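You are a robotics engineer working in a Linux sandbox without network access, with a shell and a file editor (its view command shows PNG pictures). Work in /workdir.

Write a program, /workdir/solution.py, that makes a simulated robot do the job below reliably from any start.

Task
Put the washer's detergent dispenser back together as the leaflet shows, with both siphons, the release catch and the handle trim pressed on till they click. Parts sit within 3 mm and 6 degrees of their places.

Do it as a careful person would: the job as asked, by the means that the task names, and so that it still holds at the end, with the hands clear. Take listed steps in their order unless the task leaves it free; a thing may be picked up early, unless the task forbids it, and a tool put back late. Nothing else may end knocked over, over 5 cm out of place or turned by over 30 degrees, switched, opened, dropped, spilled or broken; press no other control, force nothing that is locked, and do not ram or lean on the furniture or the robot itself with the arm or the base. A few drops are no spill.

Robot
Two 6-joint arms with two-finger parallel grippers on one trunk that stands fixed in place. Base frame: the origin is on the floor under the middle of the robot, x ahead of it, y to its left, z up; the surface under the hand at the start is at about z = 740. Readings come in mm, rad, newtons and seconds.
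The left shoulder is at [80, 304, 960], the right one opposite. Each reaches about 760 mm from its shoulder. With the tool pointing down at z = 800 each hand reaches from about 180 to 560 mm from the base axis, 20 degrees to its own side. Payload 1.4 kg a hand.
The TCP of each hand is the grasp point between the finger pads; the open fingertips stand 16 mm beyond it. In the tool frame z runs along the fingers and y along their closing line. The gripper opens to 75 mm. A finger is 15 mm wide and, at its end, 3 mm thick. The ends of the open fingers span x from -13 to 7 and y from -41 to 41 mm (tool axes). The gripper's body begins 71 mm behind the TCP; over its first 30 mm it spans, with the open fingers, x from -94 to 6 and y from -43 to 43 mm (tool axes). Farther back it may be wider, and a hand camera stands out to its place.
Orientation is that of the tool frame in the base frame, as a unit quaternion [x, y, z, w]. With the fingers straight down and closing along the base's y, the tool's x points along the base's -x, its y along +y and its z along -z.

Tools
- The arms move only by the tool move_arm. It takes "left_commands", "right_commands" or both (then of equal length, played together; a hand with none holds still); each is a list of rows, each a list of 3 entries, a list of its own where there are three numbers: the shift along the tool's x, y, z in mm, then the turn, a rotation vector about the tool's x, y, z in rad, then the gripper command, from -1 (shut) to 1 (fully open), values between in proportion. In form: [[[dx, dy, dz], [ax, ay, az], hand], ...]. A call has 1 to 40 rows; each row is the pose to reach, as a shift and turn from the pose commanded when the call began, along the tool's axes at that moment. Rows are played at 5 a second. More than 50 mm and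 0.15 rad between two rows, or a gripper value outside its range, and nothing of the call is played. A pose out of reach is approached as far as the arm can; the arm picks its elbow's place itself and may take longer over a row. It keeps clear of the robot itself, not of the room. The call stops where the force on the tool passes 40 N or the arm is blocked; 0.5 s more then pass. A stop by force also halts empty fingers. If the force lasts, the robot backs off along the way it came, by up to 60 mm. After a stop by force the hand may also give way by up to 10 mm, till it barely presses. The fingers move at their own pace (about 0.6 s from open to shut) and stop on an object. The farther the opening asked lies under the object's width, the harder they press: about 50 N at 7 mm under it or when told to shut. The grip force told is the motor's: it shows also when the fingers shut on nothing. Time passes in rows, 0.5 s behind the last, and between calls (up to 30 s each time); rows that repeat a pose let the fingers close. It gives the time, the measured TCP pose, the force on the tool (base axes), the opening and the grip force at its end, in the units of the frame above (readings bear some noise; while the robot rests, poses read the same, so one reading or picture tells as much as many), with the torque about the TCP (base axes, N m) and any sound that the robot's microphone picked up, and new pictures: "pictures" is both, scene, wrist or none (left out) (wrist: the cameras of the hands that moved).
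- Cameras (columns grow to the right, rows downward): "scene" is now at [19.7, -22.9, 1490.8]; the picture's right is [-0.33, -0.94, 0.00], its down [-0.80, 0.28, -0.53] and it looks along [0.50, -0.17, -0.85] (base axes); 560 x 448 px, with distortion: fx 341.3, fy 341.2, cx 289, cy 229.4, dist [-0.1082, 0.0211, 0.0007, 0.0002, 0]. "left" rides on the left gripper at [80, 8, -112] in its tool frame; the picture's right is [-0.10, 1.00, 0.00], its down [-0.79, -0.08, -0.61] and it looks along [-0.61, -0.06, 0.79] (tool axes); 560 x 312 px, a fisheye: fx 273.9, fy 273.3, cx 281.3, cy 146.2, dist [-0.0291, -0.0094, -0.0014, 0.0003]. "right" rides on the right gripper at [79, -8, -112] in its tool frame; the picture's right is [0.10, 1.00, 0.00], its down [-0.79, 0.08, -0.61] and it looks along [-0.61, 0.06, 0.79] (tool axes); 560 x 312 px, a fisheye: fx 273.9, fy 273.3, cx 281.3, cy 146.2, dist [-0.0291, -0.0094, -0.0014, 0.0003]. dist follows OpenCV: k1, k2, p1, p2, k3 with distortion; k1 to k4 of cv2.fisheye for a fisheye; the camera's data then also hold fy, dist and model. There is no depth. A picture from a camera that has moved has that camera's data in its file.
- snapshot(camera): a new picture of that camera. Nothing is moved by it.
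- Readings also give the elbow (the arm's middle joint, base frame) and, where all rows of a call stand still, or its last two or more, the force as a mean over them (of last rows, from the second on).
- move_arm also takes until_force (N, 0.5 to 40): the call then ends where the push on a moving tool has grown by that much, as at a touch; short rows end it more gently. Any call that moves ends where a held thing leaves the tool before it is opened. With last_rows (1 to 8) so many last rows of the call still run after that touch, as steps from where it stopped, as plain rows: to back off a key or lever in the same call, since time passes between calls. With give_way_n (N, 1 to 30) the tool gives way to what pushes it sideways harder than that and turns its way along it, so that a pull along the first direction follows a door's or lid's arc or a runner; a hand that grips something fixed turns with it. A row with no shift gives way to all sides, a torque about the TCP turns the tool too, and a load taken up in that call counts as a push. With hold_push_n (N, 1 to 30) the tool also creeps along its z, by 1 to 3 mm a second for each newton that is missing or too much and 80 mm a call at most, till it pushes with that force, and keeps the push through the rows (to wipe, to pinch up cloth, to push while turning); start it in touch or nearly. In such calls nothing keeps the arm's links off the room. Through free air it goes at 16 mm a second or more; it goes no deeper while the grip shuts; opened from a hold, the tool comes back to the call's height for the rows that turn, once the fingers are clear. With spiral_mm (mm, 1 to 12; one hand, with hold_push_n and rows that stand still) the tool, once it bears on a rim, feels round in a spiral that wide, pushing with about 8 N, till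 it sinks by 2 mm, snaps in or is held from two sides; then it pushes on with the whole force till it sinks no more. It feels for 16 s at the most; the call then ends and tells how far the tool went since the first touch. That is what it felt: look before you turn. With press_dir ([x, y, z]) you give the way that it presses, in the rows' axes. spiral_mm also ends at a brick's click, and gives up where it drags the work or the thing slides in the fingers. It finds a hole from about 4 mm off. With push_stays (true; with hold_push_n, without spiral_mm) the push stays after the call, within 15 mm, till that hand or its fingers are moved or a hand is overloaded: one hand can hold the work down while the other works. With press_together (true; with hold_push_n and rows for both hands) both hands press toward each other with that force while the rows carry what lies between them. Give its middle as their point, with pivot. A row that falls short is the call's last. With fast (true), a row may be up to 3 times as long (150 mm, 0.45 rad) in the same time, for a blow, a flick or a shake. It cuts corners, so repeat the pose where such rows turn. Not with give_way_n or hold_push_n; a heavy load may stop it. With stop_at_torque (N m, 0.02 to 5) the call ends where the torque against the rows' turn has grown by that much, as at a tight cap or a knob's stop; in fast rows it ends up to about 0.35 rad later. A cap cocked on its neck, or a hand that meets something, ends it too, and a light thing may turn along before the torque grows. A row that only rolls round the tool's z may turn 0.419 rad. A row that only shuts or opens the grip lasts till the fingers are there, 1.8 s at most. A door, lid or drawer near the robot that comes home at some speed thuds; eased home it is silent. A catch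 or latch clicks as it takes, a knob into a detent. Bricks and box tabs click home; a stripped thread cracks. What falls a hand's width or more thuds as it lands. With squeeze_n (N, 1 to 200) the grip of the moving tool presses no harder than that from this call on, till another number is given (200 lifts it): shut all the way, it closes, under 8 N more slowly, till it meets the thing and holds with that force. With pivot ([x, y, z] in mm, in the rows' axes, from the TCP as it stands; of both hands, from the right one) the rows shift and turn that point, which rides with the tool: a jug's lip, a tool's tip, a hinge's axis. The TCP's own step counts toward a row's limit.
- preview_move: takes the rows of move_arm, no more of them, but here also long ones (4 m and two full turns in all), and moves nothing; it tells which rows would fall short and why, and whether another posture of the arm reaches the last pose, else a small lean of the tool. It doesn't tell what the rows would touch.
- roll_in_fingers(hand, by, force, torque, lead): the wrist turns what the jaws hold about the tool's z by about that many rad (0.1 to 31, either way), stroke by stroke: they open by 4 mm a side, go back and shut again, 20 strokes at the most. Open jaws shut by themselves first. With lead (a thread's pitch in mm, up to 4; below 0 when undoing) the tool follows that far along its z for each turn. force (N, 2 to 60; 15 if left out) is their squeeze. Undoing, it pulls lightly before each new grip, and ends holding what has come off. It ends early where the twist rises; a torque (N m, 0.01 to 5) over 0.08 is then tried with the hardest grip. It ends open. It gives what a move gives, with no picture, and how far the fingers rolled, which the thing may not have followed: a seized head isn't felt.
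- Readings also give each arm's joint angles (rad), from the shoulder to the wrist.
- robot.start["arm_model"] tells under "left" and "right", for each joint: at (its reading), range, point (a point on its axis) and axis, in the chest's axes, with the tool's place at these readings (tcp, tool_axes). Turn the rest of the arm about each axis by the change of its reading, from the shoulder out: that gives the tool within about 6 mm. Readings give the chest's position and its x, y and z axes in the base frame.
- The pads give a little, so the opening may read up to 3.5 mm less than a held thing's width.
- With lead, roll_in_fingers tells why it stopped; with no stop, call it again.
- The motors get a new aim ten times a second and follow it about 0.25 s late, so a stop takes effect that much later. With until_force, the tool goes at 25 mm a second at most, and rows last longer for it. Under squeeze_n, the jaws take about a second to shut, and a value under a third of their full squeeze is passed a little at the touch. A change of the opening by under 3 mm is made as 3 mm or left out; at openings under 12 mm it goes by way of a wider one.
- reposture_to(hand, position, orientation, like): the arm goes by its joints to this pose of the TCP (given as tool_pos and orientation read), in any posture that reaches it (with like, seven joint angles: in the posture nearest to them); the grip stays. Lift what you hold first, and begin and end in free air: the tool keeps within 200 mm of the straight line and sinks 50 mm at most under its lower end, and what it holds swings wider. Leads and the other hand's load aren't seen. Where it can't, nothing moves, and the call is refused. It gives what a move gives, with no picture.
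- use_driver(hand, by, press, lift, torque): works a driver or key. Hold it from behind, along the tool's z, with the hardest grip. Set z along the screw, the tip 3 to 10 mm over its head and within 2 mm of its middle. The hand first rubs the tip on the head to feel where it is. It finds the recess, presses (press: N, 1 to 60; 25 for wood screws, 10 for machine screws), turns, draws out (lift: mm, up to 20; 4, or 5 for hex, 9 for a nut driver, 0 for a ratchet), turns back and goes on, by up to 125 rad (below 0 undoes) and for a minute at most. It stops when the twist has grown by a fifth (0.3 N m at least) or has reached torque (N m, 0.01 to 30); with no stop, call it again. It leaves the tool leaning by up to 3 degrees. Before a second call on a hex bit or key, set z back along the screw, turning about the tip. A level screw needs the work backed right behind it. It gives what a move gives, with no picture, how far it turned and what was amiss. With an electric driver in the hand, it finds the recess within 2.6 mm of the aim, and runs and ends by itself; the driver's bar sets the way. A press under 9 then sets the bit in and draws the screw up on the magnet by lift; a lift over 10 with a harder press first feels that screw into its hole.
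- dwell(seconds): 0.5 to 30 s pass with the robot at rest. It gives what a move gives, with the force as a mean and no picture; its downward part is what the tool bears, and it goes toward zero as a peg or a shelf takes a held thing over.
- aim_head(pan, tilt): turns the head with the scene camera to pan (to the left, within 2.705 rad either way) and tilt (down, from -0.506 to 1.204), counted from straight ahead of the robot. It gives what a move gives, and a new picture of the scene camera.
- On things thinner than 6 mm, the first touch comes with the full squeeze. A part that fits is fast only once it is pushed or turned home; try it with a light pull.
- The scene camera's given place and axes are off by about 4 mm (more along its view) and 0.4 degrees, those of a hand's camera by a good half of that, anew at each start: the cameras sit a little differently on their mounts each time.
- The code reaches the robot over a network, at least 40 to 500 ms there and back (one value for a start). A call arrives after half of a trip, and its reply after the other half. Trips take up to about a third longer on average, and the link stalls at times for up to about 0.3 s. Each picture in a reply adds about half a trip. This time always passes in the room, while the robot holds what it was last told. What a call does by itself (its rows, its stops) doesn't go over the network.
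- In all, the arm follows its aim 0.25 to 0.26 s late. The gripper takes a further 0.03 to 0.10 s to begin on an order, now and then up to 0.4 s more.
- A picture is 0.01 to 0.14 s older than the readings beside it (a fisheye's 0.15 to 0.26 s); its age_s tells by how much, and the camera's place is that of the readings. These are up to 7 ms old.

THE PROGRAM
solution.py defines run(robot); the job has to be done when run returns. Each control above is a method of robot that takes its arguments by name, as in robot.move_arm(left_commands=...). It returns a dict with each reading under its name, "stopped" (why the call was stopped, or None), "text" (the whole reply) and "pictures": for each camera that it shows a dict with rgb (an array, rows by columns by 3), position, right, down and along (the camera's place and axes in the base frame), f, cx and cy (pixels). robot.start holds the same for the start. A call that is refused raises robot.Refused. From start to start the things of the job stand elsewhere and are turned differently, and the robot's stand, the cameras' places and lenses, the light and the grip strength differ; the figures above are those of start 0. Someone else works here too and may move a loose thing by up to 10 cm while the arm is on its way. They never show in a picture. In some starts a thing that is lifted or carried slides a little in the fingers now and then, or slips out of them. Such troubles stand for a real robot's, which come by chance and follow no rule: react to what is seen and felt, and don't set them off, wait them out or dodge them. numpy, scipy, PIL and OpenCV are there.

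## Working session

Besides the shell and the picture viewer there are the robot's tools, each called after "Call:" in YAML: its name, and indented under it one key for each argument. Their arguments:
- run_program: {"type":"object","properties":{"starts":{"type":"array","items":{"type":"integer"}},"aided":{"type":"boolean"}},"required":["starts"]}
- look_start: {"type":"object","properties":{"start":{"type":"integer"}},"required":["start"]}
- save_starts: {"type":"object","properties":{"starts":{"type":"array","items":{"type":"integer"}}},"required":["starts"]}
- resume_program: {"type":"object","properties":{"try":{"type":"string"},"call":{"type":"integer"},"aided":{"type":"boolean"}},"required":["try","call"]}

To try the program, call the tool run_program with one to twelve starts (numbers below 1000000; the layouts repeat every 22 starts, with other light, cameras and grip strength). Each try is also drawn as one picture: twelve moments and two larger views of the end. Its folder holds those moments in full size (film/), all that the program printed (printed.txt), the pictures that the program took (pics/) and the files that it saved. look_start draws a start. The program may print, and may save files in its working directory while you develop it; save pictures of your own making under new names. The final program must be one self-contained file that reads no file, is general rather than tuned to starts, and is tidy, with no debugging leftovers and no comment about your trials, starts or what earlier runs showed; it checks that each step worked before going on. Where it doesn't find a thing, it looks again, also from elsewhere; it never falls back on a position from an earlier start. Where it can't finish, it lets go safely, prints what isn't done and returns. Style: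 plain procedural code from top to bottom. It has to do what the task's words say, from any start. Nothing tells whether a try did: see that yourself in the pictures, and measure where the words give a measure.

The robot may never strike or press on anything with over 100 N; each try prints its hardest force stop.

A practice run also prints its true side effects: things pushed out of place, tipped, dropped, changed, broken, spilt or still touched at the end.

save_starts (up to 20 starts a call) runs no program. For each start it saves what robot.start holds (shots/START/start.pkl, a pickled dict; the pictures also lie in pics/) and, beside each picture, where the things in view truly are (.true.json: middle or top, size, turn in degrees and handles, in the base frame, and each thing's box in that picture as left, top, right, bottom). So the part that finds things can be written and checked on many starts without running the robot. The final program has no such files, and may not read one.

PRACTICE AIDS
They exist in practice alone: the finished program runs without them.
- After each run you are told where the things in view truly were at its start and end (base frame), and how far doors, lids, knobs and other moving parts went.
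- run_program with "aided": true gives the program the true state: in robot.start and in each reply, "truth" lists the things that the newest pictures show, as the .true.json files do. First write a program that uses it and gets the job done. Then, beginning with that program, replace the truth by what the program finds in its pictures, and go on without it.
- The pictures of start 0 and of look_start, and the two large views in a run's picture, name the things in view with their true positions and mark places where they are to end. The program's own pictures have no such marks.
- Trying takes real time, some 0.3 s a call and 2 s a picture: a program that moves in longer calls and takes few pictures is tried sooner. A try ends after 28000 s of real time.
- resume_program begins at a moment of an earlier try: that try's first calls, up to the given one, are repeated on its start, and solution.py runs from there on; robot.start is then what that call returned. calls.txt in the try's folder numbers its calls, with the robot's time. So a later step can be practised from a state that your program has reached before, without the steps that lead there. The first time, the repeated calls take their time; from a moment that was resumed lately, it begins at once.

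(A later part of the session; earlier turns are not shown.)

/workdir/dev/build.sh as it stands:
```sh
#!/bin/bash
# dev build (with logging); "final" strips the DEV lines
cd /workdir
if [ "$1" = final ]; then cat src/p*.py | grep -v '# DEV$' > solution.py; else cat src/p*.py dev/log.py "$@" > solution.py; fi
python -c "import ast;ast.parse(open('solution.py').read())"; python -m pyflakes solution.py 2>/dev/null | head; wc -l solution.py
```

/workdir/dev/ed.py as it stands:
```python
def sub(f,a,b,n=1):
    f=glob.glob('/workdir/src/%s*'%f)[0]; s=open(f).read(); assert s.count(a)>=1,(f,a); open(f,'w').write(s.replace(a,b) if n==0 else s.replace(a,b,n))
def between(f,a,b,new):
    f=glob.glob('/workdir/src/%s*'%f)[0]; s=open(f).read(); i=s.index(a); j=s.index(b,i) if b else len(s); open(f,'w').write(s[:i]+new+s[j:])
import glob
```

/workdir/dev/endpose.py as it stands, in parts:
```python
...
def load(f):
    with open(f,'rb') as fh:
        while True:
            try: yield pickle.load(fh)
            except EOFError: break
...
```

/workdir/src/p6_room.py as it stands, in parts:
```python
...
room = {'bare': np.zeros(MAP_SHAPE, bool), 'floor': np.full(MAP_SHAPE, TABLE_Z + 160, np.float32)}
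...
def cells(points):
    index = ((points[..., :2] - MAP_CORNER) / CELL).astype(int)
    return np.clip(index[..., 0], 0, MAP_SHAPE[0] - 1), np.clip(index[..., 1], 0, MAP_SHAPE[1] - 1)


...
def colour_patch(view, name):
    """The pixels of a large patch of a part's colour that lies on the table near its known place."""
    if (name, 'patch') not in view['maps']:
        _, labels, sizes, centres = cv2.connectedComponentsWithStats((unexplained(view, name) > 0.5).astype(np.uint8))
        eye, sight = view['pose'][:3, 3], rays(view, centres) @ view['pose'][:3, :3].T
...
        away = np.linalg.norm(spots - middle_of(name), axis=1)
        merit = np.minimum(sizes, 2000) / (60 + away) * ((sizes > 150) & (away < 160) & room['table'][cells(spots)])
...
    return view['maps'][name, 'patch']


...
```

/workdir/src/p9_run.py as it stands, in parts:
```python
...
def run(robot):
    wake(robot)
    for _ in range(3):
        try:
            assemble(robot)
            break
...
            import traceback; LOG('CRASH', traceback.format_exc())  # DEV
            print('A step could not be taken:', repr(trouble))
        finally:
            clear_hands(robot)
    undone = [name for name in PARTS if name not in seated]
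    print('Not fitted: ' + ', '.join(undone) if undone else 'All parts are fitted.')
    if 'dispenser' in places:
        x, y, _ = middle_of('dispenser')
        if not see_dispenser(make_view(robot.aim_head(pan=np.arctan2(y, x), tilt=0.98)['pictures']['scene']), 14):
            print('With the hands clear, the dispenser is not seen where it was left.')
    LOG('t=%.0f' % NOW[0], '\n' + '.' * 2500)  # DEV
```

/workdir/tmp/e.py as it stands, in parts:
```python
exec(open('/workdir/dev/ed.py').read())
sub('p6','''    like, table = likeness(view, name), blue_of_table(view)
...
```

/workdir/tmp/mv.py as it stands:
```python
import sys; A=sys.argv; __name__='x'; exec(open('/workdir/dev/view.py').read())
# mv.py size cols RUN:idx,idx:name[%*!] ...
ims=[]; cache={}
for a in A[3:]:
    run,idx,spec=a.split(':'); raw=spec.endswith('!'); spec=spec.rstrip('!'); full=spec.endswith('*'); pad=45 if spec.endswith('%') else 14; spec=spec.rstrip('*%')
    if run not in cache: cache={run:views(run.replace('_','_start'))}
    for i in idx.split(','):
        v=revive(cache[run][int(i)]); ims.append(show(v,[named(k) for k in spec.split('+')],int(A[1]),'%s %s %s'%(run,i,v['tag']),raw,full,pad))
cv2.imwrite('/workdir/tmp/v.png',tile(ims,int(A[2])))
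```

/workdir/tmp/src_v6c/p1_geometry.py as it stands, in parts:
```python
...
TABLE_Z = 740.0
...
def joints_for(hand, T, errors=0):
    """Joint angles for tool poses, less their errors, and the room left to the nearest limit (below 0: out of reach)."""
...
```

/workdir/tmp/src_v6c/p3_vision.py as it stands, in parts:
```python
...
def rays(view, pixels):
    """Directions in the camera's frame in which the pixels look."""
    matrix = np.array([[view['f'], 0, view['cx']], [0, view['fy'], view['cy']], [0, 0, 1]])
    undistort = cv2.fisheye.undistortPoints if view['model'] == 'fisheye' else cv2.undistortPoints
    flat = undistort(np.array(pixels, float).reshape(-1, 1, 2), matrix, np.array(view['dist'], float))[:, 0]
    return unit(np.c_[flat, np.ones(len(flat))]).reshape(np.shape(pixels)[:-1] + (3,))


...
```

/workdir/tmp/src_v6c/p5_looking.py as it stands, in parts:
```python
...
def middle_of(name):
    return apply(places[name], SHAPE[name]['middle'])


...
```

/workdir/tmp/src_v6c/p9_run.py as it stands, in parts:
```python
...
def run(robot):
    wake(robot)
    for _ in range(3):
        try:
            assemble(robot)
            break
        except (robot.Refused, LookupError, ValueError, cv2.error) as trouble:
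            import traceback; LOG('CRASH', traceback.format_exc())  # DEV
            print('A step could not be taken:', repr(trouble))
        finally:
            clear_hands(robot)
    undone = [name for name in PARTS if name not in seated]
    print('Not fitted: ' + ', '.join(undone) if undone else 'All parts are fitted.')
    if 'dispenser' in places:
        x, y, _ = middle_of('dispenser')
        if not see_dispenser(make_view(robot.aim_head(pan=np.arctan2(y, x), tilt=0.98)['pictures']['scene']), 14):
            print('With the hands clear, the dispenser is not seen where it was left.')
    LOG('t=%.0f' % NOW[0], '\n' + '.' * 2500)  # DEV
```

Call:
run_program:
  starts: [287,289,290,291,293,295,296,298,302,305]
  aided: true

```text
start 287: the program ran to its end; ended at 1792 s after 527 calls; force stops 0; side effects: none; picture: runs/034_start287/film.png
truly, at the start (base frame, mm): detergent dispenser middle [655.0, 49.0, 768.0], turned -85.0 degrees; gel flap middle [526.0, 383.0, 779.0], turned -81.0 degrees; bleach baffle middle [541.0, 284.0, 779.0], turned -81.0 degrees; softener cover middle [610.0, -133.0, 753.0], turned 107.0 degrees; front panel middle [671.0, 364.0, 781.0], turned -161.0 degrees; blue siphon middle [459.0, 174.0, 749.0], turned 150.0 degrees; green siphon middle [499.0, -248.0, 749.0], turned -127.0 degrees; release catch middle [484.0, 32.0, 751.0], turned 166.0 degrees; handle trim middle [382.0, 71.0, 747.0], turned 121.0 degrees; slotted rest middle [573.0, 340.0, 750.0], turned -81.0 degrees; drying mat middle [645.0, 48.0, 741.0], turned -85.0 degrees
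truly, at the end (base frame, mm): detergent dispenser middle [398.0, 158.0, 765.0], turned -161.0 degrees; gel flap middle [557.0, 309.0, 748.0], turned -154.0 degrees; bleach baffle middle [349.0, 129.0, 776.0], turned 19.0 degrees; softener cover middle [404.0, 109.0, 797.0], turned -161.0 degrees; front panel middle [366.0, 250.0, 778.0], turned -161.0 degrees; green siphon middle [364.0, 87.0, 765.0], turned 5.0 degrees; release catch middle [466.0, 96.0, 791.0], turned -162.0 degrees; handle trim middle [364.0, 257.0, 815.0], turned 19.0 degrees; slotted rest middle [553.0, 342.0, 750.0], turned -77.0 degrees
................................................................................................................................................................................................................................................................................................................................................................................................................................................................................................................................................................................................................................................................................................................................................................................................................................................................................................................................................................................................................................................................................................................................................................................................................................................................................................................................................................................................................................................................................................................................................................................................................................................................................................................................................................................................................................................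...................................................................................................................................................................................................................................................................................................................................................................................................................................................................................................................................................................................................................................................................................................................................................

start 289: the program ran to its end; ended at 1422 s after 454 calls; force stops 0; side effects: none; picture: runs/034_start289/film.png
truly, at the start (base frame, mm): detergent dispenser middle [607.0, -45.0, 768.0], turned -87.0 degrees; gel flap middle [485.0, 254.0, 779.0], turned -103.0 degrees; bleach baffle middle [462.0, 156.0, 779.0], turned -103.0 degrees; softener cover middle [528.0, -300.0, 753.0], turned -162.0 degrees; front panel middle [556.0, 314.0, 781.0], turned 65.0 degrees; blue siphon middle [402.0, -3.0, 749.0], turned -168.0 degrees; green siphon middle [462.0, -192.0, 749.0], turned 49.0 degrees; release catch middle [391.0, -265.0, 751.0], turned -23.0 degrees; handle trim middle [699.0, -233.0, 747.0], turned -66.0 degrees; slotted rest middle [513.0, 196.0, 750.0], turned -103.0 degrees; drying mat middle [597.0, -45.0, 741.0], turned -87.0 degrees
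truly, at the end (base frame, mm): detergent dispenser middle [372.0, -42.0, 765.0], turned -160.0 degrees; gel flap middle [429.0, -69.0, 776.0], turned -160.0 degrees; bleach baffle middle [324.0, -72.0, 776.0], turned 20.0 degrees; softener cover middle [378.0, -91.0, 797.0], turned -160.0 degrees; front panel middle [339.0, 50.0, 778.0], turned -160.0 degrees; green siphon middle [340.0, -113.0, 765.0], turned 173.0 degrees; release catch middle [442.0, -103.0, 791.0], turned 20.0 degrees; handle trim middle [337.0, 57.0, 815.0], turned -160.0 degrees
.............................................................................................................................................................................................................................................................................................................................................................................................................................................................................................................................................................................................................................................................................................................................................................................................................................................................................................................................................................................................................................................................................................................................................................................................................................................................................................................................................................................................................................................................................................................................................................................................................................................................................................................................................................................................................................................................................................................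......................................................................................................................................................................................................................................................................................................................................................................................................................................................................................................................................................................................................................................................................................

start 290: the program ran to its end; ended at 4130 s after 1644 calls; force stops 0; side effects: none; picture: runs/034_start290/film.png
truly, at the start (base frame, mm): detergent dispenser middle [582.0, -5.0, 768.0], turned -84.0 degrees; gel flap middle [433.0, 278.0, 779.0], turned -82.0 degrees; bleach baffle middle [447.0, 178.0, 779.0], turned -82.0 degrees; softener cover middle [639.0, -288.0, 753.0], turned 117.0 degrees; front panel middle [597.0, 282.0, 780.0], turned 24.0 degrees; blue siphon middle [436.0, -276.0, 749.0], turned -160.0 degrees; green siphon middle [511.0, -207.0, 749.0], turned 104.0 degrees; release catch middle [402.0, 85.0, 751.0], turned 24.0 degrees; handle trim middle [407.0, -167.0, 747.0], turned -101.0 degrees; slotted rest middle [480.0, 233.0, 750.0], turned -82.0 degrees
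truly, at the end (base frame, mm): detergent dispenser middle [374.0, -35.0, 767.0], turned -22.0 degrees; gel flap middle [350.0, 23.0, 778.0], turned 158.0 degrees; bleach baffle middle [429.0, -44.0, 779.0], turned 159.0 degrees; softener cover middle [401.0, 8.0, 799.0], turned -22.0 degrees; front panel middle [337.0, -125.0, 779.0], turned -22.0 degrees; blue siphon middle [403.0, 10.0, 767.0], turned 0.0 degrees; green siphon middle [446.0, -3.0, 767.0], turned 163.0 degrees; release catch middle [362.0, 57.0, 793.0], turned -21.0 degrees; handle trim middle [338.0, 490.0, 748.0], turned -59.0 degrees; slotted rest middle [479.0, 233.0, 750.0], turned -82.0 degrees
......................................................................................................................................................................................................................................................................................................................................................................................................................................................................................................................................................................................................................................................................................................................................................................................................................................................................................................................................................................................................................................................................................................................................................................................................................................................................................................................................................................................................................................................................................................................................................................................................................................................................................................................................................................................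.............................................................................................................................................................................................................................................................................................................................................................................................................................................................................................................................................................................................................................................................................................................................................................................................................

start 291: the program crashed; ended at 1357 s after 391 calls; force stops 0; side effects: none; picture: runs/034_start291/film.png
truly, at the start (base frame, mm): detergent dispenser middle [564.0, 111.0, 768.0], turned -89.0 degrees; gel flap middle [420.0, 458.0, 779.0], turned -101.0 degrees; bleach baffle middle [401.0, 360.0, 779.0], turned -101.0 degrees; softener cover middle [461.0, -171.0, 753.0], turned -9.0 degrees; front panel middle [555.0, 360.0, 781.0], turned -176.0 degrees; blue siphon middle [571.0, -73.0, 749.0], turned -57.0 degrees; green siphon middle [410.0, 42.0, 749.0], turned 95.0 degrees; release catch middle [493.0, -45.0, 751.0], turned 32.0 degrees; handle trim middle [665.0, -159.0, 747.0], turned 30.0 degrees; slotted rest middle [450.0, 401.0, 750.0], turned -101.0 degrees; drying mat middle [554.0, 111.0, 741.0], turned -89.0 degrees
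truly, at the end (base frame, mm): detergent dispenser middle [310.0, 40.0, 765.0], turned 39.0 degrees; gel flap middle [247.0, 47.0, 776.0], turned 39.0 degrees; bleach baffle middle [282.0, 3.0, 746.0], turned 38.0 degrees; softener cover middle [288.0, 85.0, 797.0], turned -140.0 degrees; front panel middle [555.0, 360.0, 781.0], turned -176.0 degrees; green siphon middle [317.0, 118.0, 765.0], turned 129.0 degrees; release catch middle [224.0, 75.0, 791.0], turned 38.0 degrees; handle trim middle [665.0, -159.0, 747.0], turned 30.0 degrees; slotted rest middle [450.0, 401.0, 750.0], turned -101.0 degrees
there 17.6
right w4+24 lean 0->0 skew 0 roll -69->94 m 0.82 0.41 to [310.  40.] up [0. 0. 1.] yaw 130 gap 24
  pick 1.00 [-1.4 -0.1 50.5][-1.1 -0.1 -0.6] anchor [1.  0.  0.8]
#191   pick 0.89 [ 0.4  1.2 19. ][-0.2  0.2  0.1] anchor [-0.2 -0.7  0.4]
#192   pick 0.86 [-0.4 -0.8 -0.9][ 0.3 -0.   0.4] anchor [ 0.3 -0.3  0.7]
#193   shut 2.6 [-0.4 -0.  -2.2][-0.  -0.2 -0. ]
  lifted 0.99 2.6 [-0.2  0.2 -2.5][ 0.3 -0.2  0.1]
#194   over spot 0.98 2.6 [ 0.1  0.1 -0.2][0.2 0.1 0. ]
#195   down [0.6 0.4 5. ][-0.1 -0.   0.2]
#196 inspect dispenser left 0.99 [308.5  40.3 768. ] [-0.  0.  1.]
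#197 work pose: stay 10.1 move 11.5 there 10.1
inspect bleach baffle right 0.00 [ 455.4 -123.7  742.3] [-0.  1.  0.]
#198 Traceback (most recent call last):
  File "<frozen runpy>", line 203, in _run_module_as_main
  File "<frozen runpy>", line 88, in _run_code
  File "solution.py", line 2141, in run
    assemble(robot)
    ~~~~~~~~^^^^^^^
  File "solution.py", line 2213, in assemble
    ok=fit_part(robot,name)
  File "solution.py", line 2095, in fit_part
    if name in seated or not ('dispenser' in places or find(robot, 'dispenser')) or not find(robot, name):
                                                                                        ~~~~^^^^^^^^^^^^^
  File "solution.py", line 1695, in find
    elif inspect(robot, name):
         ~~~~~~~^^^^^^^^^^^^^
  File "solution.py", line 1634, in inspect
    fit, T = recognise(view, name)
             ~~~~~~~~~^^^^^^^^^^^^
  File "solution.py", line 1607, in recognise
    found = [credible(view, name, *locate(view, name, [middle_of(name)], 25, [places[name][2, :3]]))]
             ~~~~~~~~^^^^^^^^^^^^^^^^^^^^^^^^^^^^^^^^^^^^^^^^^^^^^^^^^^^^^^^^^^^^^^^^^^^^^^^^^^^^^^^
  File "solution.py", line 1009, in credible
    elif name in HUES and len(colour_patch(view, name)):
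                              ~~~~~~~~~~~~^^^^^^^^^^^^
  File "solution.py", line 996, in colour_patch
    eye, sight = view['pose'][:3, 3], rays(view, centres[1:]) @ view['pose'][:3, :3].T
                                      ~~~~^^^^^^^^^^^^^^^^^^^
  File "solution.py", line 296, in rays
    flat = undistort(np.array(pixels, float).reshape(-1, 1, 2), matrix, np.array(view['dist'], float))[:, 0]
           ~~~~~~~~~~~~~~~~~~~~~~~~~~~~~~~~~~~~~~~~~~~~~~~~~~~~~~~~~~~~~~~~~~~~~~~~~~~~~~~~~~~~~~~~~~~^^^^^^
TypeError: 'NoneType' object is not subscriptable

start 293: the program ran to its end; ended at 4602 s after 1871 calls; force stops 0; side effects: none; picture: runs/034_start293/film.png
truly, at the start (base frame, mm): detergent dispenser middle [580.0, 100.0, 768.0], turned -90.0 degrees; gel flap middle [535.0, 427.0, 779.0], turned -104.0 degrees; bleach baffle middle [512.0, 329.0, 779.0], turned -104.0 degrees; softener cover middle [607.0, -80.0, 753.0], turned -105.0 degrees; front panel middle [344.0, 288.0, 776.0], turned 71.0 degrees; blue siphon middle [380.0, 10.0, 749.0], turned 17.0 degrees; green siphon middle [364.0, 78.0, 749.0], turned -30.0 degrees; release catch middle [409.0, 139.0, 751.0], turned -176.0 degrees; handle trim middle [669.0, -241.0, 747.0], turned -66.0 degrees; slotted rest middle [562.0, 369.0, 750.0], turned -104.0 degrees; drying mat middle [570.0, 100.0, 741.0], turned -90.0 degrees
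truly, at the end (base frame, mm): detergent dispenser middle [403.0, -74.0, 767.0], turned -61.0 degrees; gel flap middle [421.0, -13.0, 779.0], turned -61.0 degrees; bleach baffle middle [466.0, 187.0, 762.0], turned 80.0 degrees; softener cover middle [452.0, -61.0, 799.0], turned -61.0 degrees; front panel middle [318.0, -122.0, 778.0], turned -61.0 degrees; green siphon middle [479.0, -95.0, 767.0], turned -91.0 degrees; release catch middle [452.0, 4.0, 794.0], turned 120.0 degrees; handle trim middle [342.0, 490.0, 748.0], turned 89.0 degrees
...................................................................................................................................................................................................................................................................................................................................................................................................................................................................................................................................................................................................................................................................................................................................................................................................................................................................................................................................................................................................................................................................................................................................................................................................................................................................................................................................................................................................................................................................................................................................................................................................................................................................................................................................................................................................................................................................................................................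................................................................................................................................................................................................................................................................................................................................................................................................................................................................................................................................................................................................................................................................................

start 295: the program crashed; ended at 668 s after 210 calls; force stops 1, the hardest at 40 N; side effects: none; picture: runs/034_start295/film.png
truly, at the start (base frame, mm): detergent dispenser middle [639.0, -108.0, 768.0], turned -88.0 degrees; gel flap middle [474.0, 176.0, 779.0], turned -79.0 degrees; bleach baffle middle [494.0, 78.0, 779.0], turned -79.0 degrees; softener cover middle [518.0, -450.0, 753.0], turned 141.0 degrees; front panel middle [646.0, 181.0, 780.0], turned -162.0 degrees; blue siphon middle [626.0, -303.0, 749.0], turned -135.0 degrees; green siphon middle [464.0, -211.0, 749.0], turned 138.0 degrees; release catch middle [375.0, -300.0, 751.0], turned -136.0 degrees; handle trim middle [422.0, -87.0, 747.0], turned -168.0 degrees; slotted rest middle [523.0, 135.0, 750.0], turned -79.0 degrees; drying mat middle [629.0, -108.0, 741.0], turned -88.0 degrees
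truly, at the end (base frame, mm): detergent dispenser middle [401.0, -80.0, 765.0], turned 20.0 degrees; gel flap middle [474.0, 176.0, 779.0], turned -79.0 degrees; bleach baffle middle [494.0, 78.0, 779.0], turned -79.0 degrees; softener cover middle [531.0, -200.0, 756.0], turned 146.0 degrees; front panel middle [646.0, 181.0, 780.0], turned -162.0 degrees; blue siphon middle [393.0, -27.0, 765.0], turned 152.0 degrees; green siphon middle [433.0, -8.0, 765.0], turned -159.0 degrees; release catch middle [375.0, -300.0, 751.0], turned -136.0 degrees; handle trim middle [427.0, -400.0, 747.0], turned -150.0 degrees
er cover right 1.00 [ 523.7 -456.   754.9] [-0. -0.  1.]
#90 plan softener cover 0.1 right w6+24 lean 0->0 skew 0 roll -65->-65 m 0.28 0.56 to SEAT up [-0.  0.  1.] yaw -69 gap 9
  pick 0.97 [ 0.5 -1.1 47.1][ 0.4 -0.3  1. ] anchor [ 0.6 -1.   1.2]
#91   pick 0.96 [ 2.   3.6 21.8][-0.5  0.3 -0.3] anchor [ 1.2 -1.3  1.4]
#92   pick 0.94 [1.2 3.  1.2][-0.2  0.4 -0.2] anchor [ 0.9 -0.6  1.4]
#93   pick 0.93 [-1.4  1.5  1.2][ 0.2  0.2 -0.3] anchor [ 1.5 -0.4  1.6]
#94   pick 0.93 [-2.5 -0.2  1.1][ 0.2 -0.3 -0.5] anchor [1.4 1.1 1.7]
#95   shut 5.1 [-2.  0.  1.][ 0.  -0.1  0. ]
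  lifted 0.95 5.1 [-2.  -0.1  0.3][ 0.1 -0.   0.1]
#96 FORCED DROP softener cover row 16/27 height 100 [ 477.6 -129.7  840.2] [-0.  0.  1.] None
PUT BACK softener cover
LOST softener cover 0.0
#97 Traceback (most recent call last):
  File "<frozen runpy>", line 203, in _run_module_as_main
  File "<frozen runpy>", line 88, in _run_code
  File "solution.py", line 2141, in run
    assemble(robot)
    ~~~~~~~~^^^^^^^
  File "solution.py", line 2213, in assemble
    ok=fit_part(robot,name)
  File "solution.py", line 2095, in fit_part
    if name in seated or not ('dispenser' in places or find(robot, 'dispenser')) or not find(robot, name):
                                                                                        ~~~~^^^^^^^^^^^^^
  File "solution.py", line 1695, in find
    elif inspect(robot, name):
         ~~~~~~~^^^^^^^^^^^^^
  File "solution.py", line 1634, in inspect
    fit, T = recognise(view, name)
             ~~~~~~~~~^^^^^^^^^^^^
  File "solution.py", line 1605, in recognise
    if credible(view, name, fit, places[name])[0] > 0.62 and may_lie(name, places[name]):
       ~~~~~~~~^^^^^^^^^^^^^^^^^^^^^^^^^^^^^^^
  File "solution.py", line 1009, in credible
    elif name in HUES and len(colour_patch(view, name)):
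                              ~~~~~~~~~~~~^^^^^^^^^^^^
  File "solution.py", line 996, in colour_patch
    eye, sight = view['pose'][:3, 3], rays(view, centres[1:]) @ view['pose'][:3, :3].T
                                      ~~~~^^^^^^^^^^^^^^^^^^^
  File "solution.py", line 296, in rays
    flat = undistort(np.array(pixels, float).reshape(-1, 1, 2), matrix, np.array(view['dist'], float))[:, 0]
           ~~~~~~~~~~~~~~~~~~~~~~~~~~~~~~~~~~~~~~~~~~~~~~~~~~~~~~~~~~~~~~~~~~~~~~~~~~~~~~~~~~~~~~~~~~~^^^^^^
TypeError: 'NoneType' object is not subscriptable

start 296: the program ran to its end; ended at 1556 s after 461 calls; force stops 0; side effects: none; picture: runs/034_start296/film.png
truly, at the start (base frame, mm): detergent dispenser middle [574.0, 35.0, 768.0], turned -88.0 degrees; gel flap middle [366.0, 364.0, 779.0], turned -85.0 degrees; bleach baffle middle [375.0, 264.0, 779.0], turned -85.0 degrees; softener cover middle [636.0, -295.0, 753.0], turned -39.0 degrees; front panel middle [456.0, 322.0, 782.0], turned -85.0 degrees; blue siphon middle [369.0, 13.0, 749.0], turned 77.0 degrees; green siphon middle [570.0, -105.0, 749.0], turned 170.0 degrees; release catch middle [505.0, -180.0, 751.0], turned -142.0 degrees; handle trim middle [350.0, -197.0, 747.0], turned -43.0 degrees; slotted rest middle [410.0, 318.0, 750.0], turned -85.0 degrees; drying mat middle [564.0, 34.0, 741.0], turned -88.0 degrees
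truly, at the end (base frame, mm): detergent dispenser middle [369.0, -1.0, 767.0], turned -158.0 degrees; gel flap middle [427.0, -26.0, 779.0], turned -158.0 degrees; bleach baffle middle [302.0, -13.0, 776.0], turned -61.0 degrees; softener cover middle [376.0, -51.0, 799.0], turned 22.0 degrees; front panel middle [332.0, 90.0, 779.0], turned -158.0 degrees; green siphon middle [339.0, -73.0, 766.0], turned 104.0 degrees; release catch middle [440.0, -59.0, 794.0], turned 22.0 degrees; handle trim middle [329.0, 96.0, 816.0], turned 21.0 degrees; slotted rest middle [410.0, 318.0, 750.0], turned -85.0 degrees
..................................................................................................................................................................................................................................................................................................................................................................................................................................................................................................................................................................................................................................................................................................................................................................................................................................................................................................................................................................................................................................................................................................................................................................................................................................................................................................................................................................................................................................................................................................................................................................................................................................................................................................................................................................................................................................................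.................................................................................................................................................................................................................................................................................................................................................................................................................................................................................................................................................................................................................................................................................................................................................

start 298: the program ran to its end; ended at 1664 s after 557 calls; force stops 0; side effects: none; picture: runs/034_start298/film.png
truly, at the start (base frame, mm): detergent dispenser middle [303.0, 277.0, 765.0], turned -93.0 degrees; gel flap middle [389.0, 535.0, 779.0], turned -85.0 degrees; bleach baffle middle [398.0, 435.0, 779.0], turned -85.0 degrees; softener cover middle [355.0, 57.0, 753.0], turned -82.0 degrees; front panel middle [640.0, 479.0, 776.0], turned 92.0 degrees; blue siphon middle [523.0, -9.0, 749.0], turned 84.0 degrees; green siphon middle [504.0, 90.0, 749.0], turned -23.0 degrees; release catch middle [314.0, 156.0, 751.0], turned 56.0 degrees; handle trim middle [606.0, -16.0, 747.0], turned -144.0 degrees; slotted rest middle [433.0, 489.0, 750.0], turned -85.0 degrees; drying mat middle [520.0, 250.0, 741.0], turned -90.0 degrees
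truly, at the end (base frame, mm): detergent dispenser middle [461.0, 238.0, 768.0], turned -180.0 degrees; gel flap middle [505.0, 193.0, 779.0], turned 0.0 degrees; bleach baffle middle [407.0, 226.0, 779.0], turned 0.0 degrees; softener cover middle [451.0, 188.0, 800.0], turned 0.0 degrees; front panel middle [460.0, 336.0, 781.0], turned -180.0 degrees; green siphon middle [406.0, 182.0, 768.0], turned 152.0 degrees; release catch middle [506.0, 157.0, 794.0], turned -180.0 degrees; handle trim middle [460.0, 343.0, 818.0], turned 0.0 degrees; slotted rest middle [433.0, 488.0, 750.0], turned -85.0 degrees
....................................................................................................................................................................................................................................................................................................................................................................................................................................................................................................................................................................................................................................................................................................................................................................................................................................................................................................................................................................................................................................................................................................................................................................................................................................................................................................................................................................................................................................................................................................................................................................................................................................................................................................................................................................................................................................................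...............................................................................................................................................................................................................................................................................................................................................................................................................................................................................................................................................................................................................................................................................................................................................

start 302: the program crashed; ended at 1011 s after 332 calls; force stops 0; side effects: none; picture: runs/034_start302/film.png
truly, at the start (base frame, mm): detergent dispenser middle [587.0, -48.0, 768.0], turned -92.0 degrees; gel flap middle [511.0, 278.0, 779.0], turned -85.0 degrees; bleach baffle middle [519.0, 178.0, 779.0], turned -85.0 degrees; softener cover middle [349.0, -266.0, 753.0], turned 167.0 degrees; front panel middle [375.0, 274.0, 776.0], turned 136.0 degrees; blue siphon middle [367.0, -89.0, 749.0], turned 138.0 degrees; green siphon middle [557.0, -394.0, 749.0], turned 3.0 degrees; release catch middle [470.0, -325.0, 751.0], turned -53.0 degrees; handle trim middle [374.0, 9.0, 747.0], turned -111.0 degrees; drying mat middle [577.0, -48.0, 741.0], turned -92.0 degrees; slotted rest middle [555.0, 231.0, 750.0], turned -85.0 degrees
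truly, at the end (base frame, mm): detergent dispenser middle [371.0, -42.0, 767.0], turned -160.0 degrees; gel flap middle [429.0, -69.0, 779.0], turned -160.0 degrees; bleach baffle middle [446.0, 1.0, 759.0], turned 20.0 degrees; softener cover middle [378.0, -93.0, 799.0], turned -160.0 degrees; front panel middle [375.0, 274.0, 776.0], turned 136.0 degrees; blue siphon middle [379.0, -95.0, 766.0], turned 70.0 degrees; green siphon middle [339.0, -114.0, 766.0], turned -153.0 degrees; release catch middle [440.0, -103.0, 794.0], turned 19.0 degrees; handle trim middle [295.0, 180.0, 747.0], turned -90.0 degrees
 left 0.92 [520.2 180.1 779. ] [0. 0. 1.]
#147 plan bleach baffle 0.1 left w4+24 lean 0->0 skew 0 roll 104->69 m 0.24 0.50 to SEAT up [ 0. -0.  1.] yaw 110 gap 9
  pick 0.91 [ 3.4  0.6 49. ][ 0.5  0.1 -2.3] anchor [-0.1 -4.5 -0.6]
#148   pick 0.92 [ 3.2  0.9 21.3][-0.6 -0.2  1.9] anchor [ 0.4 -6.3 -1.1]
#149   pick 0.87 [1.  0.1 1.2][-0.6 -0.1  1.4] anchor [ 0.3 -6.6 -1.3]
#150   shut 3.0 [1.3 0.  0.5][ 0.  -0.1 -0. ]
  lifted 0.91 3.0 [ 1.2 -0.2  0.3][-0.1 -0.2 -0.1]
#151 FORCED DROP bleach baffle row 10/24 height 99 [455.2  47.3 839.2] [ 0. -0.  1.] thud
PUT BACK bleach baffle
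LOST bleach baffle 0.0
#152 inspect bleach baffle left 0.79 [477.9 -49.5 713.3] [-0.5  0.2 -0.8]
#153 Traceback (most recent call last):
  File "<frozen runpy>", line 203, in _run_module_as_main
  File "<frozen runpy>", line 88, in _run_code
  File "solution.py", line 2141, in run
    assemble(robot)
    ~~~~~~~~^^^^^^^
  File "solution.py", line 2213, in assemble
    ok=fit_part(robot,name)
  File "solution.py", line 2095, in fit_part
    if name in seated or not ('dispenser' in places or find(robot, 'dispenser')) or not find(robot, name):
                                                                                        ~~~~^^^^^^^^^^^^^
  File "solution.py", line 1695, in find
    elif inspect(robot, name):
         ~~~~~~~^^^^^^^^^^^^^
  File "solution.py", line 1654, in inspect
    return inspect(robot, name, rounds - 1)
  File "solution.py", line 1634, in inspect
    fit, T = recognise(view, name)
             ~~~~~~~~~^^^^^^^^^^^^
  File "solution.py", line 1605, in recognise
    if credible(view, name, fit, places[name])[0] > 0.62 and may_lie(name, places[name]):
       ~~~~~~~~^^^^^^^^^^^^^^^^^^^^^^^^^^^^^^^
  File "solution.py", line 1009, in credible
    elif name in HUES and len(colour_patch(view, name)):
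                              ~~~~~~~~~~~~^^^^^^^^^^^^
  File "solution.py", line 996, in colour_patch
    eye, sight = view['pose'][:3, 3], rays(view, centres[1:]) @ view['pose'][:3, :3].T
                                      ~~~~^^^^^^^^^^^^^^^^^^^
  File "solution.py", line 296, in rays
    flat = undistort(np.array(pixels, float).reshape(-1, 1, 2), matrix, np.array(view['dist'], float))[:, 0]
           ~~~~~~~~~~~~~~~~~~~~~~~~~~~~~~~~~~~~~~~~~~~~~~~~~~~~~~~~~~~~~~~~~~~~~~~~~~~~~~~~~~~~~~~~~~~^^^^^^
TypeError: 'NoneType' object is not subscriptable

start 305: the program crashed; ended at 874 s after 272 calls; force stops 0; side effects: dd flap on the floor; picture: runs/034_start305/film.png
truly, at the start (base frame, mm): detergent dispenser middle [562.0, 73.0, 768.0], turned -93.0 degrees; gel flap middle [441.0, 411.0, 779.0], turned -105.0 degrees; bleach baffle middle [415.0, 314.0, 779.0], turned -105.0 degrees; softener cover middle [659.0, -216.0, 753.0], turned 72.0 degrees; front panel middle [490.0, 304.0, 782.0], turned 106.0 degrees; blue siphon middle [365.0, 202.0, 749.0], turned -162.0 degrees; green siphon middle [495.0, -242.0, 749.0], turned -5.0 degrees; release catch middle [297.0, -119.0, 751.0], turned -105.0 degrees; handle trim middle [506.0, -133.0, 747.0], turned -143.0 degrees; slotted rest middle [467.0, 352.0, 750.0], turned -105.0 degrees; drying mat middle [552.0, 74.0, 741.0], turned -93.0 degrees
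truly, at the end (base frame, mm): detergent dispenser middle [400.0, 2.0, 767.0], turned -142.0 degrees; bleach baffle middle [415.0, 314.0, 779.0], turned -105.0 degrees; softener cover middle [421.0, -43.0, 800.0], turned -142.0 degrees; front panel middle [490.0, 304.0, 782.0], turned 106.0 degrees; green siphon middle [392.0, -76.0, 767.0], turned 154.0 degrees; release catch middle [485.0, -34.0, 795.0], turned -144.0 degrees; handle trim middle [506.0, -133.0, 747.0], turned -143.0 degrees; slotted rest middle [467.0, 352.0, 750.0], turned -105.0 degrees
0.  1.] yaw -51 gap 9
  pick 0.93 [-5.5  2.4 50.7][-0.1  0.4 -0.8] anchor [-0.5  1.5  0.1]
#121   pick 0.87 [-1.7 -0.9 18.9][ 0.1 -0.1  0. ] anchor [-0.8  1.1  0. ]
#122   pick 0.82 [ 1.4 -1.2 -0.1][ 0.2 -0.1  0.3] anchor [-2.   0.1 -0.2]
#123   pick 0.85 [ 1.2 -0.7 -0.1][-0.2  0.1  0.2] anchor [-0.6  0.1 -0.2]
#124   shut 3.1 [0.7 0.  0. ][ 0. -0. -0.]
  lifted 0.93 3.1 [ 0.7 -0.2 -0.1][ 0.   0.2 -0.1]
#125 FORCED DROP gel flap row 25/40 height 119 [486.5 267.4 863.1] [ 0.1 -0.   1. ] None
PUT BACK gel flap
LOST gel flap 0.0
   >> left hand out of reach, approached as far as the arm can: row 4 (row 4: joint 4 at its end (1 is at the shoulder); short by 5.0 mm and 0.0 rad) [ 9.2 -2.6  2.9] t=861
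#126 Traceback (most recent call last):
  File "<frozen runpy>", line 203, in _run_module_as_main
  File "<frozen runpy>", line 88, in _run_code
  File "solution.py", line 2141, in run
    assemble(robot)
    ~~~~~~~~^^^^^^^
  File "solution.py", line 2213, in assemble
    ok=fit_part(robot,name)
  File "solution.py", line 2095, in fit_part
    if name in seated or not ('dispenser' in places or find(robot, 'dispenser')) or not find(robot, name):
                                                                                        ~~~~^^^^^^^^^^^^^
  File "solution.py", line 1695, in find
    elif inspect(robot, name):
         ~~~~~~~^^^^^^^^^^^^^
  File "solution.py", line 1634, in inspect
    fit, T = recognise(view, name)
             ~~~~~~~~~^^^^^^^^^^^^
  File "solution.py", line 1607, in recognise
    found = [credible(view, name, *locate(view, name, [middle_of(name)], 25, [places[name][2, :3]]))]
             ~~~~~~~~^^^^^^^^^^^^^^^^^^^^^^^^^^^^^^^^^^^^^^^^^^^^^^^^^^^^^^^^^^^^^^^^^^^^^^^^^^^^^^^
  File "solution.py", line 1009, in credible
    elif name in HUES and len(colour_patch(view, name)):
                              ~~~~~~~~~~~~^^^^^^^^^^^^
  File "solution.py", line 996, in colour_patch
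    eye, sight = view['pose'][:3, 3], rays(view, centres[1:]) @ view['pose'][:3, :3].T
                                      ~~~~^^^^^^^^^^^^^^^^^^^
  File "solution.py", line 296, in rays
    flat = undistort(np.array(pixels, float).reshape(-1, 1, 2), matrix, np.array(view['dist'], float))[:, 0]
           ~~~~~~~~~~~~~~~~~~~~~~~~~~~~~~~~~~~~~~~~~~~~~~~~~~~~~~~~~~~~~~~~~~~~~~~~~~~~~~~~~~~~~~~~~~~^^^^^^
TypeError: 'NoneType' object is not subscriptable
```

```bash
cd /workdir && python - <<'E'
exec(open('dev/ed.py').read())
between('p6',"        eye, sight = view['pose'][:3, 3], rays(view, centres[1:])","    return view['maps'][name, 'patch']","""        eye, sight = view['pose'][:3, 3], rays(view, centres) @ view['pose'][:3, :3].T
        spots, sizes = eye + sight * (TABLE_Z + 30 - eye[2]) / np.minimum(sight[:, 2:], -0.01), np.r_[0, sizes[1:, cv2.CC_STAT_AREA]]
        away = np.linalg.norm(spots - middle_of(name), axis=1)
        merit = np.minimum(sizes, 2000) / (60 + away) * ((sizes > 150) & (away < 160) & room['table'][cells(spots)])
        view['maps'][name, 'patch'] = np.argwhere((labels > 0) & (labels == merit.argmax()))[:, ::-1]
""")
sub('p9',"except (robot.Refused, LookupError, ValueError, cv2.error) as trouble:","except Exception as trouble:")
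E
dev/build.sh; python tmp/d2.py 034; python dev/sum.py 034 | cut -c1-330
```

```text
2185 solution.py
== 287 L1
  gelfla FAILED v121-124 h99 BiiDN [([561, 307, 759], -156, 90)]
  blebaf OK v129-174 h102 BuiiP+iP+iSiiP+iS+ 
  fropan OK v179-231 h113 BuuiP+iP+iSiSiSiPiP+iS+ 
  hantri OK v238-253 h85 BiiS+ 
== 289 L3
  relcat OK v87-113 h101 BuiiP+iS+ 
  gelfla OK v119-138 h130 BiiS+ 
  blebaf OK v143-163 h100 BiiP+iS+ 
  fropan OK v169-194 h78 BiiP+iS+ 
== 290 L4
  gresip OK v54-82 h56 iP+iP+iS+ 
  sofcov OK v89-103 h75 BiiiS+ 
  blebaf OK v139-172 h81 BiiS+ 
  fropan OK v179-195 h101 BuuiS+ 
  hantri FAILED v200-892 h104 BuiS+BiS+BiS+BuiSiS+BuiS+BiS+BuiS+BuiS+BiS+BiS+BuuiP+uiS+BuuiS+BiS+B [([338, 490, 748], -59, 90)]
== 291 L5
  relcat OK v81-120 h99 BiiS+ 
  gelfla OK v125-140 h101 BuuiS+ 
== 293 L7
  relcat OK v91-136 h100 BiiP+iP+iP+iS+ 
  gelfla OK v143-160 h99 BuiS+ 
  blebaf FAILED v165-178 h130 Buuiuuuuuu [([466, 187, 762], 80, 90)]
  hantri FAILED v198-1102 h105 iS+BiS+BiS+BiS+BiS+BiS+BiS+BiS+BiS+BiS+BiS+BuiS+BiP+iS+BiS+B [([342, 490, 748], 89, 90)]
== 295 L9
== 296 L10
  gresip OK v48-77 h36 iPiP+iS+ 
  sofcov OK v84-98 h71 BiiS+ 
  gelfla OK v123-163 h103 BiiDiP+iP+iS+ 
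  blebaf FAILED v168-193 h81 Biuuuuuu [([302, -7, 776], -62, 20)]
== 298 L12
  blusip OK v27-57 h59 iiP+iP+iS+ 
  sofcov OK v91-110 h99 BiS+ 
  gelfla OK v134-170 h100 BuuuuiP+iP+uiS+ 
  blebaf OK v175-207 h99 BuuiiP+iS+ 
  fropan OK v215-246 h88 BiiP+iP+iS+ 
  hantri OK v259-274 h40 iiS+ 
== 302 L16
  sofcov OK v78-94 h101 BiiiS+ 
  gelfla OK v114-146 h123 BiiP+iP+iS+ 
== 305 L19
  gresip OK v51-81 h89 iP+iP+iS+ 
  sofcov OK v87-101 h94 BiiS+ 
  relcat OK v106-119 h103 BiS+ 
287 L1 bls:1@18 grs:1@12 soc:2 rec:1@11 BACK(0) LOST DRAG NOMOVE BACK(0) LOST slid blb:1 BACK(0) LOST slid slid frp:1 BACK(0) LOST hat:2@16 Not fitted: gel flap t=1790
289 L3 bls:1@19 grs:1@9 soc:1 BACK(0) LOST rec:2@14 BACK(0) LOST rch gef:3 BACK(0) LOST blb:1 BACK(0) LOST rch rch rch rch rch frp:1 hat:2@16 All parts are fitted. t=1420
290 L4 bls:1@18 LOST grs:1@13 BACK(0) LOST soc:1 slid rec:1@19 gef:1 BACK(0) LOST slid blb:11 BACK(0) LOST frp:1 BACK(0) LOST BACK(30) slid BACK(30) BACK(30) BACK(30) slid BACK(30) BACK(30) BACK(30) BACK(30) BACK(30) BACK(30) slid slid BACK(30) BACK(30) slid BACK(30) Not fitted: handle trim t=4129
291 L5 slid slid bls:1@13 grs:1@11 soc:2 BACK(0) LOST rec:11@17 BACK(0) LOST slid gef:2 BACK(0) LOST NOMOVE NOMOVE NOMOVE NOMOVE STOP LOST Traceback (most recent call 
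293 L7 slid bls:1@19 grs:1@14 slid soc:7 BACK(0) LOST rec:3@20 BACK(0) LOST gef:2 BACK(0) LOST frp:1 LOST BACK(30) slid BACK(30) slid BACK(30) slid BACK(30) BACK(30) slid slid BACK(30) slid BACK(30) BACK(30) BACK(30) slid slid BACK(30) slid BACK(30) slid BACK(30) slid BACK(25) slid slid slid BACK(30) Not fitted: bleach baffle, h
295 L9 STOP bls:1@18 grs:1@19 BACK(0) LOST Traceback (most recent call 
296 L10 slid bls:1@16 LOST STOP grs:1@16 slid BACK(0) LOST slid soc:1 rec:2@16 BACK(0) LOST DRAG rch rch slid gef:2 BACK(0) LOST frp:1 slid hat:5@16 Not fitted: bleach baffle t=1554
298 L12 LOST bls:1@20 grs:1@15 BACK(0) LOST soc:3 rec:2@18 BACK(0) LOST gef:1 BACK(0) LOST slid blb:8 BACK(0) LOST frp:1 LOST hat:1@12 All parts are fitted. t=1663
302 L16 bls:1@18 grs:1@10 BACK(0) LOST slid soc:2 rec:1@19 BACK(0) LOST gef:1 BACK(0) LOST Traceback (most recent call 
305 L19 bls:1@17 LOST slid grs:1@14 BACK(0) LOST soc:2 BACK(0) LOST rec:1@16 BACK(0) LOST rch Traceback (most recent call 
```

```bash
cd /workdir && for s in 295 296 291; do echo "== $s"; grep -B7 -A5 "stopped in row.*force\|stopped.*N" runs/034_start$s/printed.txt | grep -v "left the tool" | cut -c1-260 | head -16; done
```

```text
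== 295
#24 work pose: stay 16.9 move 17.0 there 15.5
inspect blue siphon right 0.83 [ 644.9 -306.9  749.9] [1. 0. 0.]
#25 mouth blue siphon 35.0 1.03
plan blue siphon 6.9 right w18+24 lean 20->20 skew 0 roll -45->-37 m -0.09 0.38 to [385. 118.] up [1. 0. 0.] yaw 0 gap 24
  pick 0.81 [ 6.7 -0.3 47.6][-0.9 -0.2 -2. ] anchor [0.9 2.  0.9]
#26   pick 0.75 [-0.2  2.6 16.9][-0.   0.1  0.3] anchor [4.5 3.7 2.3]
#27   pick 0.59 [2.4 0.9 3.6][-0.1  0.4  1.4] anchor [6.6 2.4 3. ]
#28    >> stops so far: 1, the hardest at 40 N | stopped in row 6 (right hand): the force on the tool passed its limit at 40 N (the readings are from after the stop); the commanded pose is now the measured one [11.1  0.  -0.1] t=235
  pick 0.58 [ 3.3 -2.6  9.5][ 1.6 -0.8  0.9] anchor [-0.1  0.2  0.1]
#29   pick 0.49 [2.1 1.4 4. ][0.1 0.4 0.4] anchor [2.5 2.7 1.9]
#30   shut 16.8 [2.1 0.  3.6][ 0.   0.7 -0. ]
    slid? 0.77 0.80 [np.int64(31), np.int64(30)] [ 0.3  0.2 -0.9][-0.1  0.1 -0. ]
  lifted 0.77 16.8 [2.2 0.2 3.1][-0.1  0.8 -0. ]
== 296
== 291
```

```bash
cd /workdir && for s in 296 291; do grep "stopped" runs/034_start$s/printed.txt | cut -c1-200; done; cat > tmp/c1.py <<'E'
import sys,pickle,glob; A=sys.argv; __name__='x'; exec(open('/workdir/dev/view.py').read())
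d=glob.glob('/workdir/runs/%s*'%A[1])[0]; f=open(d+'/calls.pkl','rb'); calls=[]
while True:
    try: calls.append(pickle.load(f))
    except EOFError: break
np.set_printoptions(precision=2,suppress=True,linewidth=200)
for c in calls:
    if float(A[2])<=c['time']<=float(A[3]):
        q,m=joints_for(c['hand'],c['read']); qa,ma=joints_for(c['hand'],c['aim'])
        print('%.0f'%c['time'],c['hand'][0],c['read'][:3,3].round(1),'aim-read',(c['aim']-c['read'])[:3,3].round(1),'F',c['force'],'q',q,'m %.2f %.2f'%(m,ma))
E
python tmp/c1.py 034_start295 220 245; python tmp/mv.py 420 4 034_295:26,27,28,29:blue*
```

```text
   >> stopped in row 6 (right hand): the held thing left the tool; the commanded pose is now the measured one [ 0.3 -0.3  0.9] t=492
#188    >> stopped in row 12 (right hand): the held thing left the tool; the commanded pose is now the measured one [-0.3  0.5  0.3] t=1252
221 r [ 629.2 -305.8  807.3] aim-read [ 1.1 -0.1  4.5] F [0.2, 0.4, 0.0] q [ 0.05  1.15  0.75  0.87  1.59 -0.77] m 0.17 0.17
230 r [ 628.1 -322.1  811.3] aim-read [ 0.8 -1.1  0.3] F [2.4, -0.7, 0.1] q [-0.05  1.15  0.74  0.9   1.33 -0.83] m 0.16 0.15
232 r [ 636.5 -319.9  781.4] aim-read [0.8 0.8 1.6] F [-11.3, 1.5, -0.8] q [-0.05  1.24  0.68  0.87  1.32 -0.86] m 0.12 0.11
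233 r [ 642.3 -314.7  770.9] aim-read [-1.   1.5 -3.4] F [-5.7, -0.2, 1.0] q [-0.04  1.28  0.64  0.86  1.32 -0.86] m 0.10 0.08
235 r [ 635.4 -314.5  774.2] aim-read [  5.    1.1 -11.1] F [11.1, 0.0, -0.1] q [-0.04  1.26  0.65  0.89  1.32 -0.84] m 0.11 0.07
238 r [ 638.  -315.3  769.9] aim-read [ 0.5 -1.  -2.4] F [1.6, 0.0, 2.9] q [-0.04  1.25  0.71  0.82  1.32 -0.82] m 0.14 0.15
240 r [ 639.7 -317.   770. ] aim-read [-1.2  0.7 -2.5] F [-1.8, -1.2, 0.8] q [-0.04  1.24  0.73  0.8   1.33 -0.82] m 0.16 0.15
242 r [ 631.7 -315.6  798.7] aim-read [2.3 0.1 8.5] F [0.1, -0.8, -0.7] q [-0.04  1.18  0.73  0.87  1.33 -0.82] m 0.16 0.15
```

View /workdir/tmp/v.png

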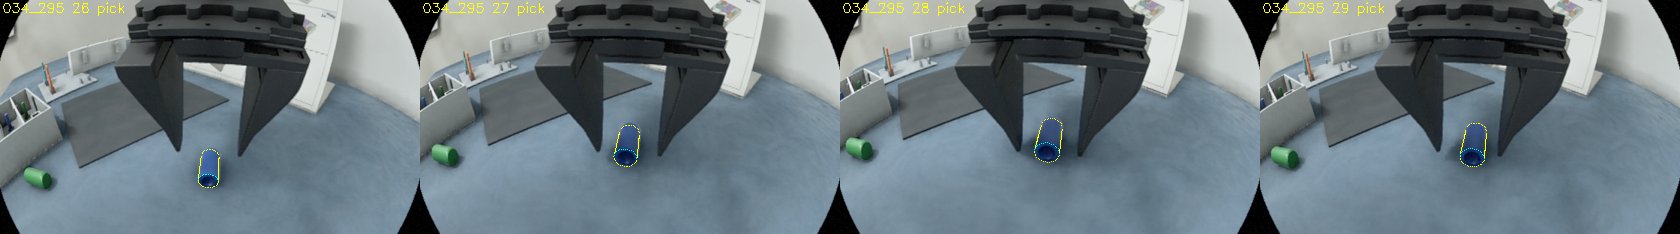

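```bash
cd /workdir && python tmp/mv.py 420 4 034_287:123,124:flap% 034_293:166,168:baffle* 034_296:169,170:baffle* 034_302:153:baffle* 034_291:150:baffle* 034_290:202,210:trim% 034_293:199,206:trim%; grep -h "inspect bleach" runs/034_start291/printed.txt | cut -c1-100; grep -h "shut" runs/034_start290/printed.txt | tail -16 | awk '{printf "%s ", $3}'; echo; grep -h -B6 "SEATED handle" runs/032*/printed.txt >/dev/null; for d in runs/032*; do awk '/plan handle/{f=1} f&&/lifted/{print $3; f=0}' $d/printed.txt; done | tr '\n' ' '
```

```text
inspect bleach baffle left 0.87 [401.4 363.5 779.2] [0. 0. 1.]
#146 inspect bleach baffle left 0.71 [402.2  64.7 757.8] [ 0.1 -1.  -0.1]
#147 inspect bleach baffle left 0.86 [405.4  61.9 753.5] [ 0.1 -1.  -0.1]
inspect bleach baffle left 0.00 [405.4  61.9 744.3] [ 0.1 -1.  -0.1]
#156 inspect bleach baffle left 0.00 [405.4  61.9 744.3] [ 0.1 -1.  -0.1]
#158 inspect bleach baffle right 0.75 [ 377.5 -189.4  746.7] [-0.  1. -0.]
inspect bleach baffle right 0.00 [ 377.5 -189.4  742.4] [-0.  1. -0.]
#167 inspect bleach baffle right 0.00 [ 377.5 -189.4  742.4] [-0.  1. -0.]
#169 inspect bleach baffle left 0.49 [310.6  16.5 819.1] [-0.   0.6  0.8]
#170 inspect bleach baffle left 0.86 [285.6   4.9 749.6] [ 0.  1. -0.]
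inspect bleach baffle left 0.44 [172.3  14.6 776.3] [-0.9  0.3  0.4]
#179 inspect bleach baffle left 0.59 [-337.4 -221.1  544.1] [-0.1 -0.6  0.8]
#181 inspect bleach baffle right 0.77 [ 455.4 -123.7  746.8] [-0.  1.  0.]
inspect bleach baffle right 0.00 [ 455.4 -123.7  742.3] [-0.  1.  0.]
15.4 15.1 13.2 13.2 13.2 13.0 13.2 13.0 13.2 13.2 13.2 13.0 13.2 13.0 13.2 13.2 
15.1 15.1 15.1 15.1 14.8 15.0 15.0 15.4 15.1 15.2 15.0 15.0 15.5 15.2 15.1 15.1 
```

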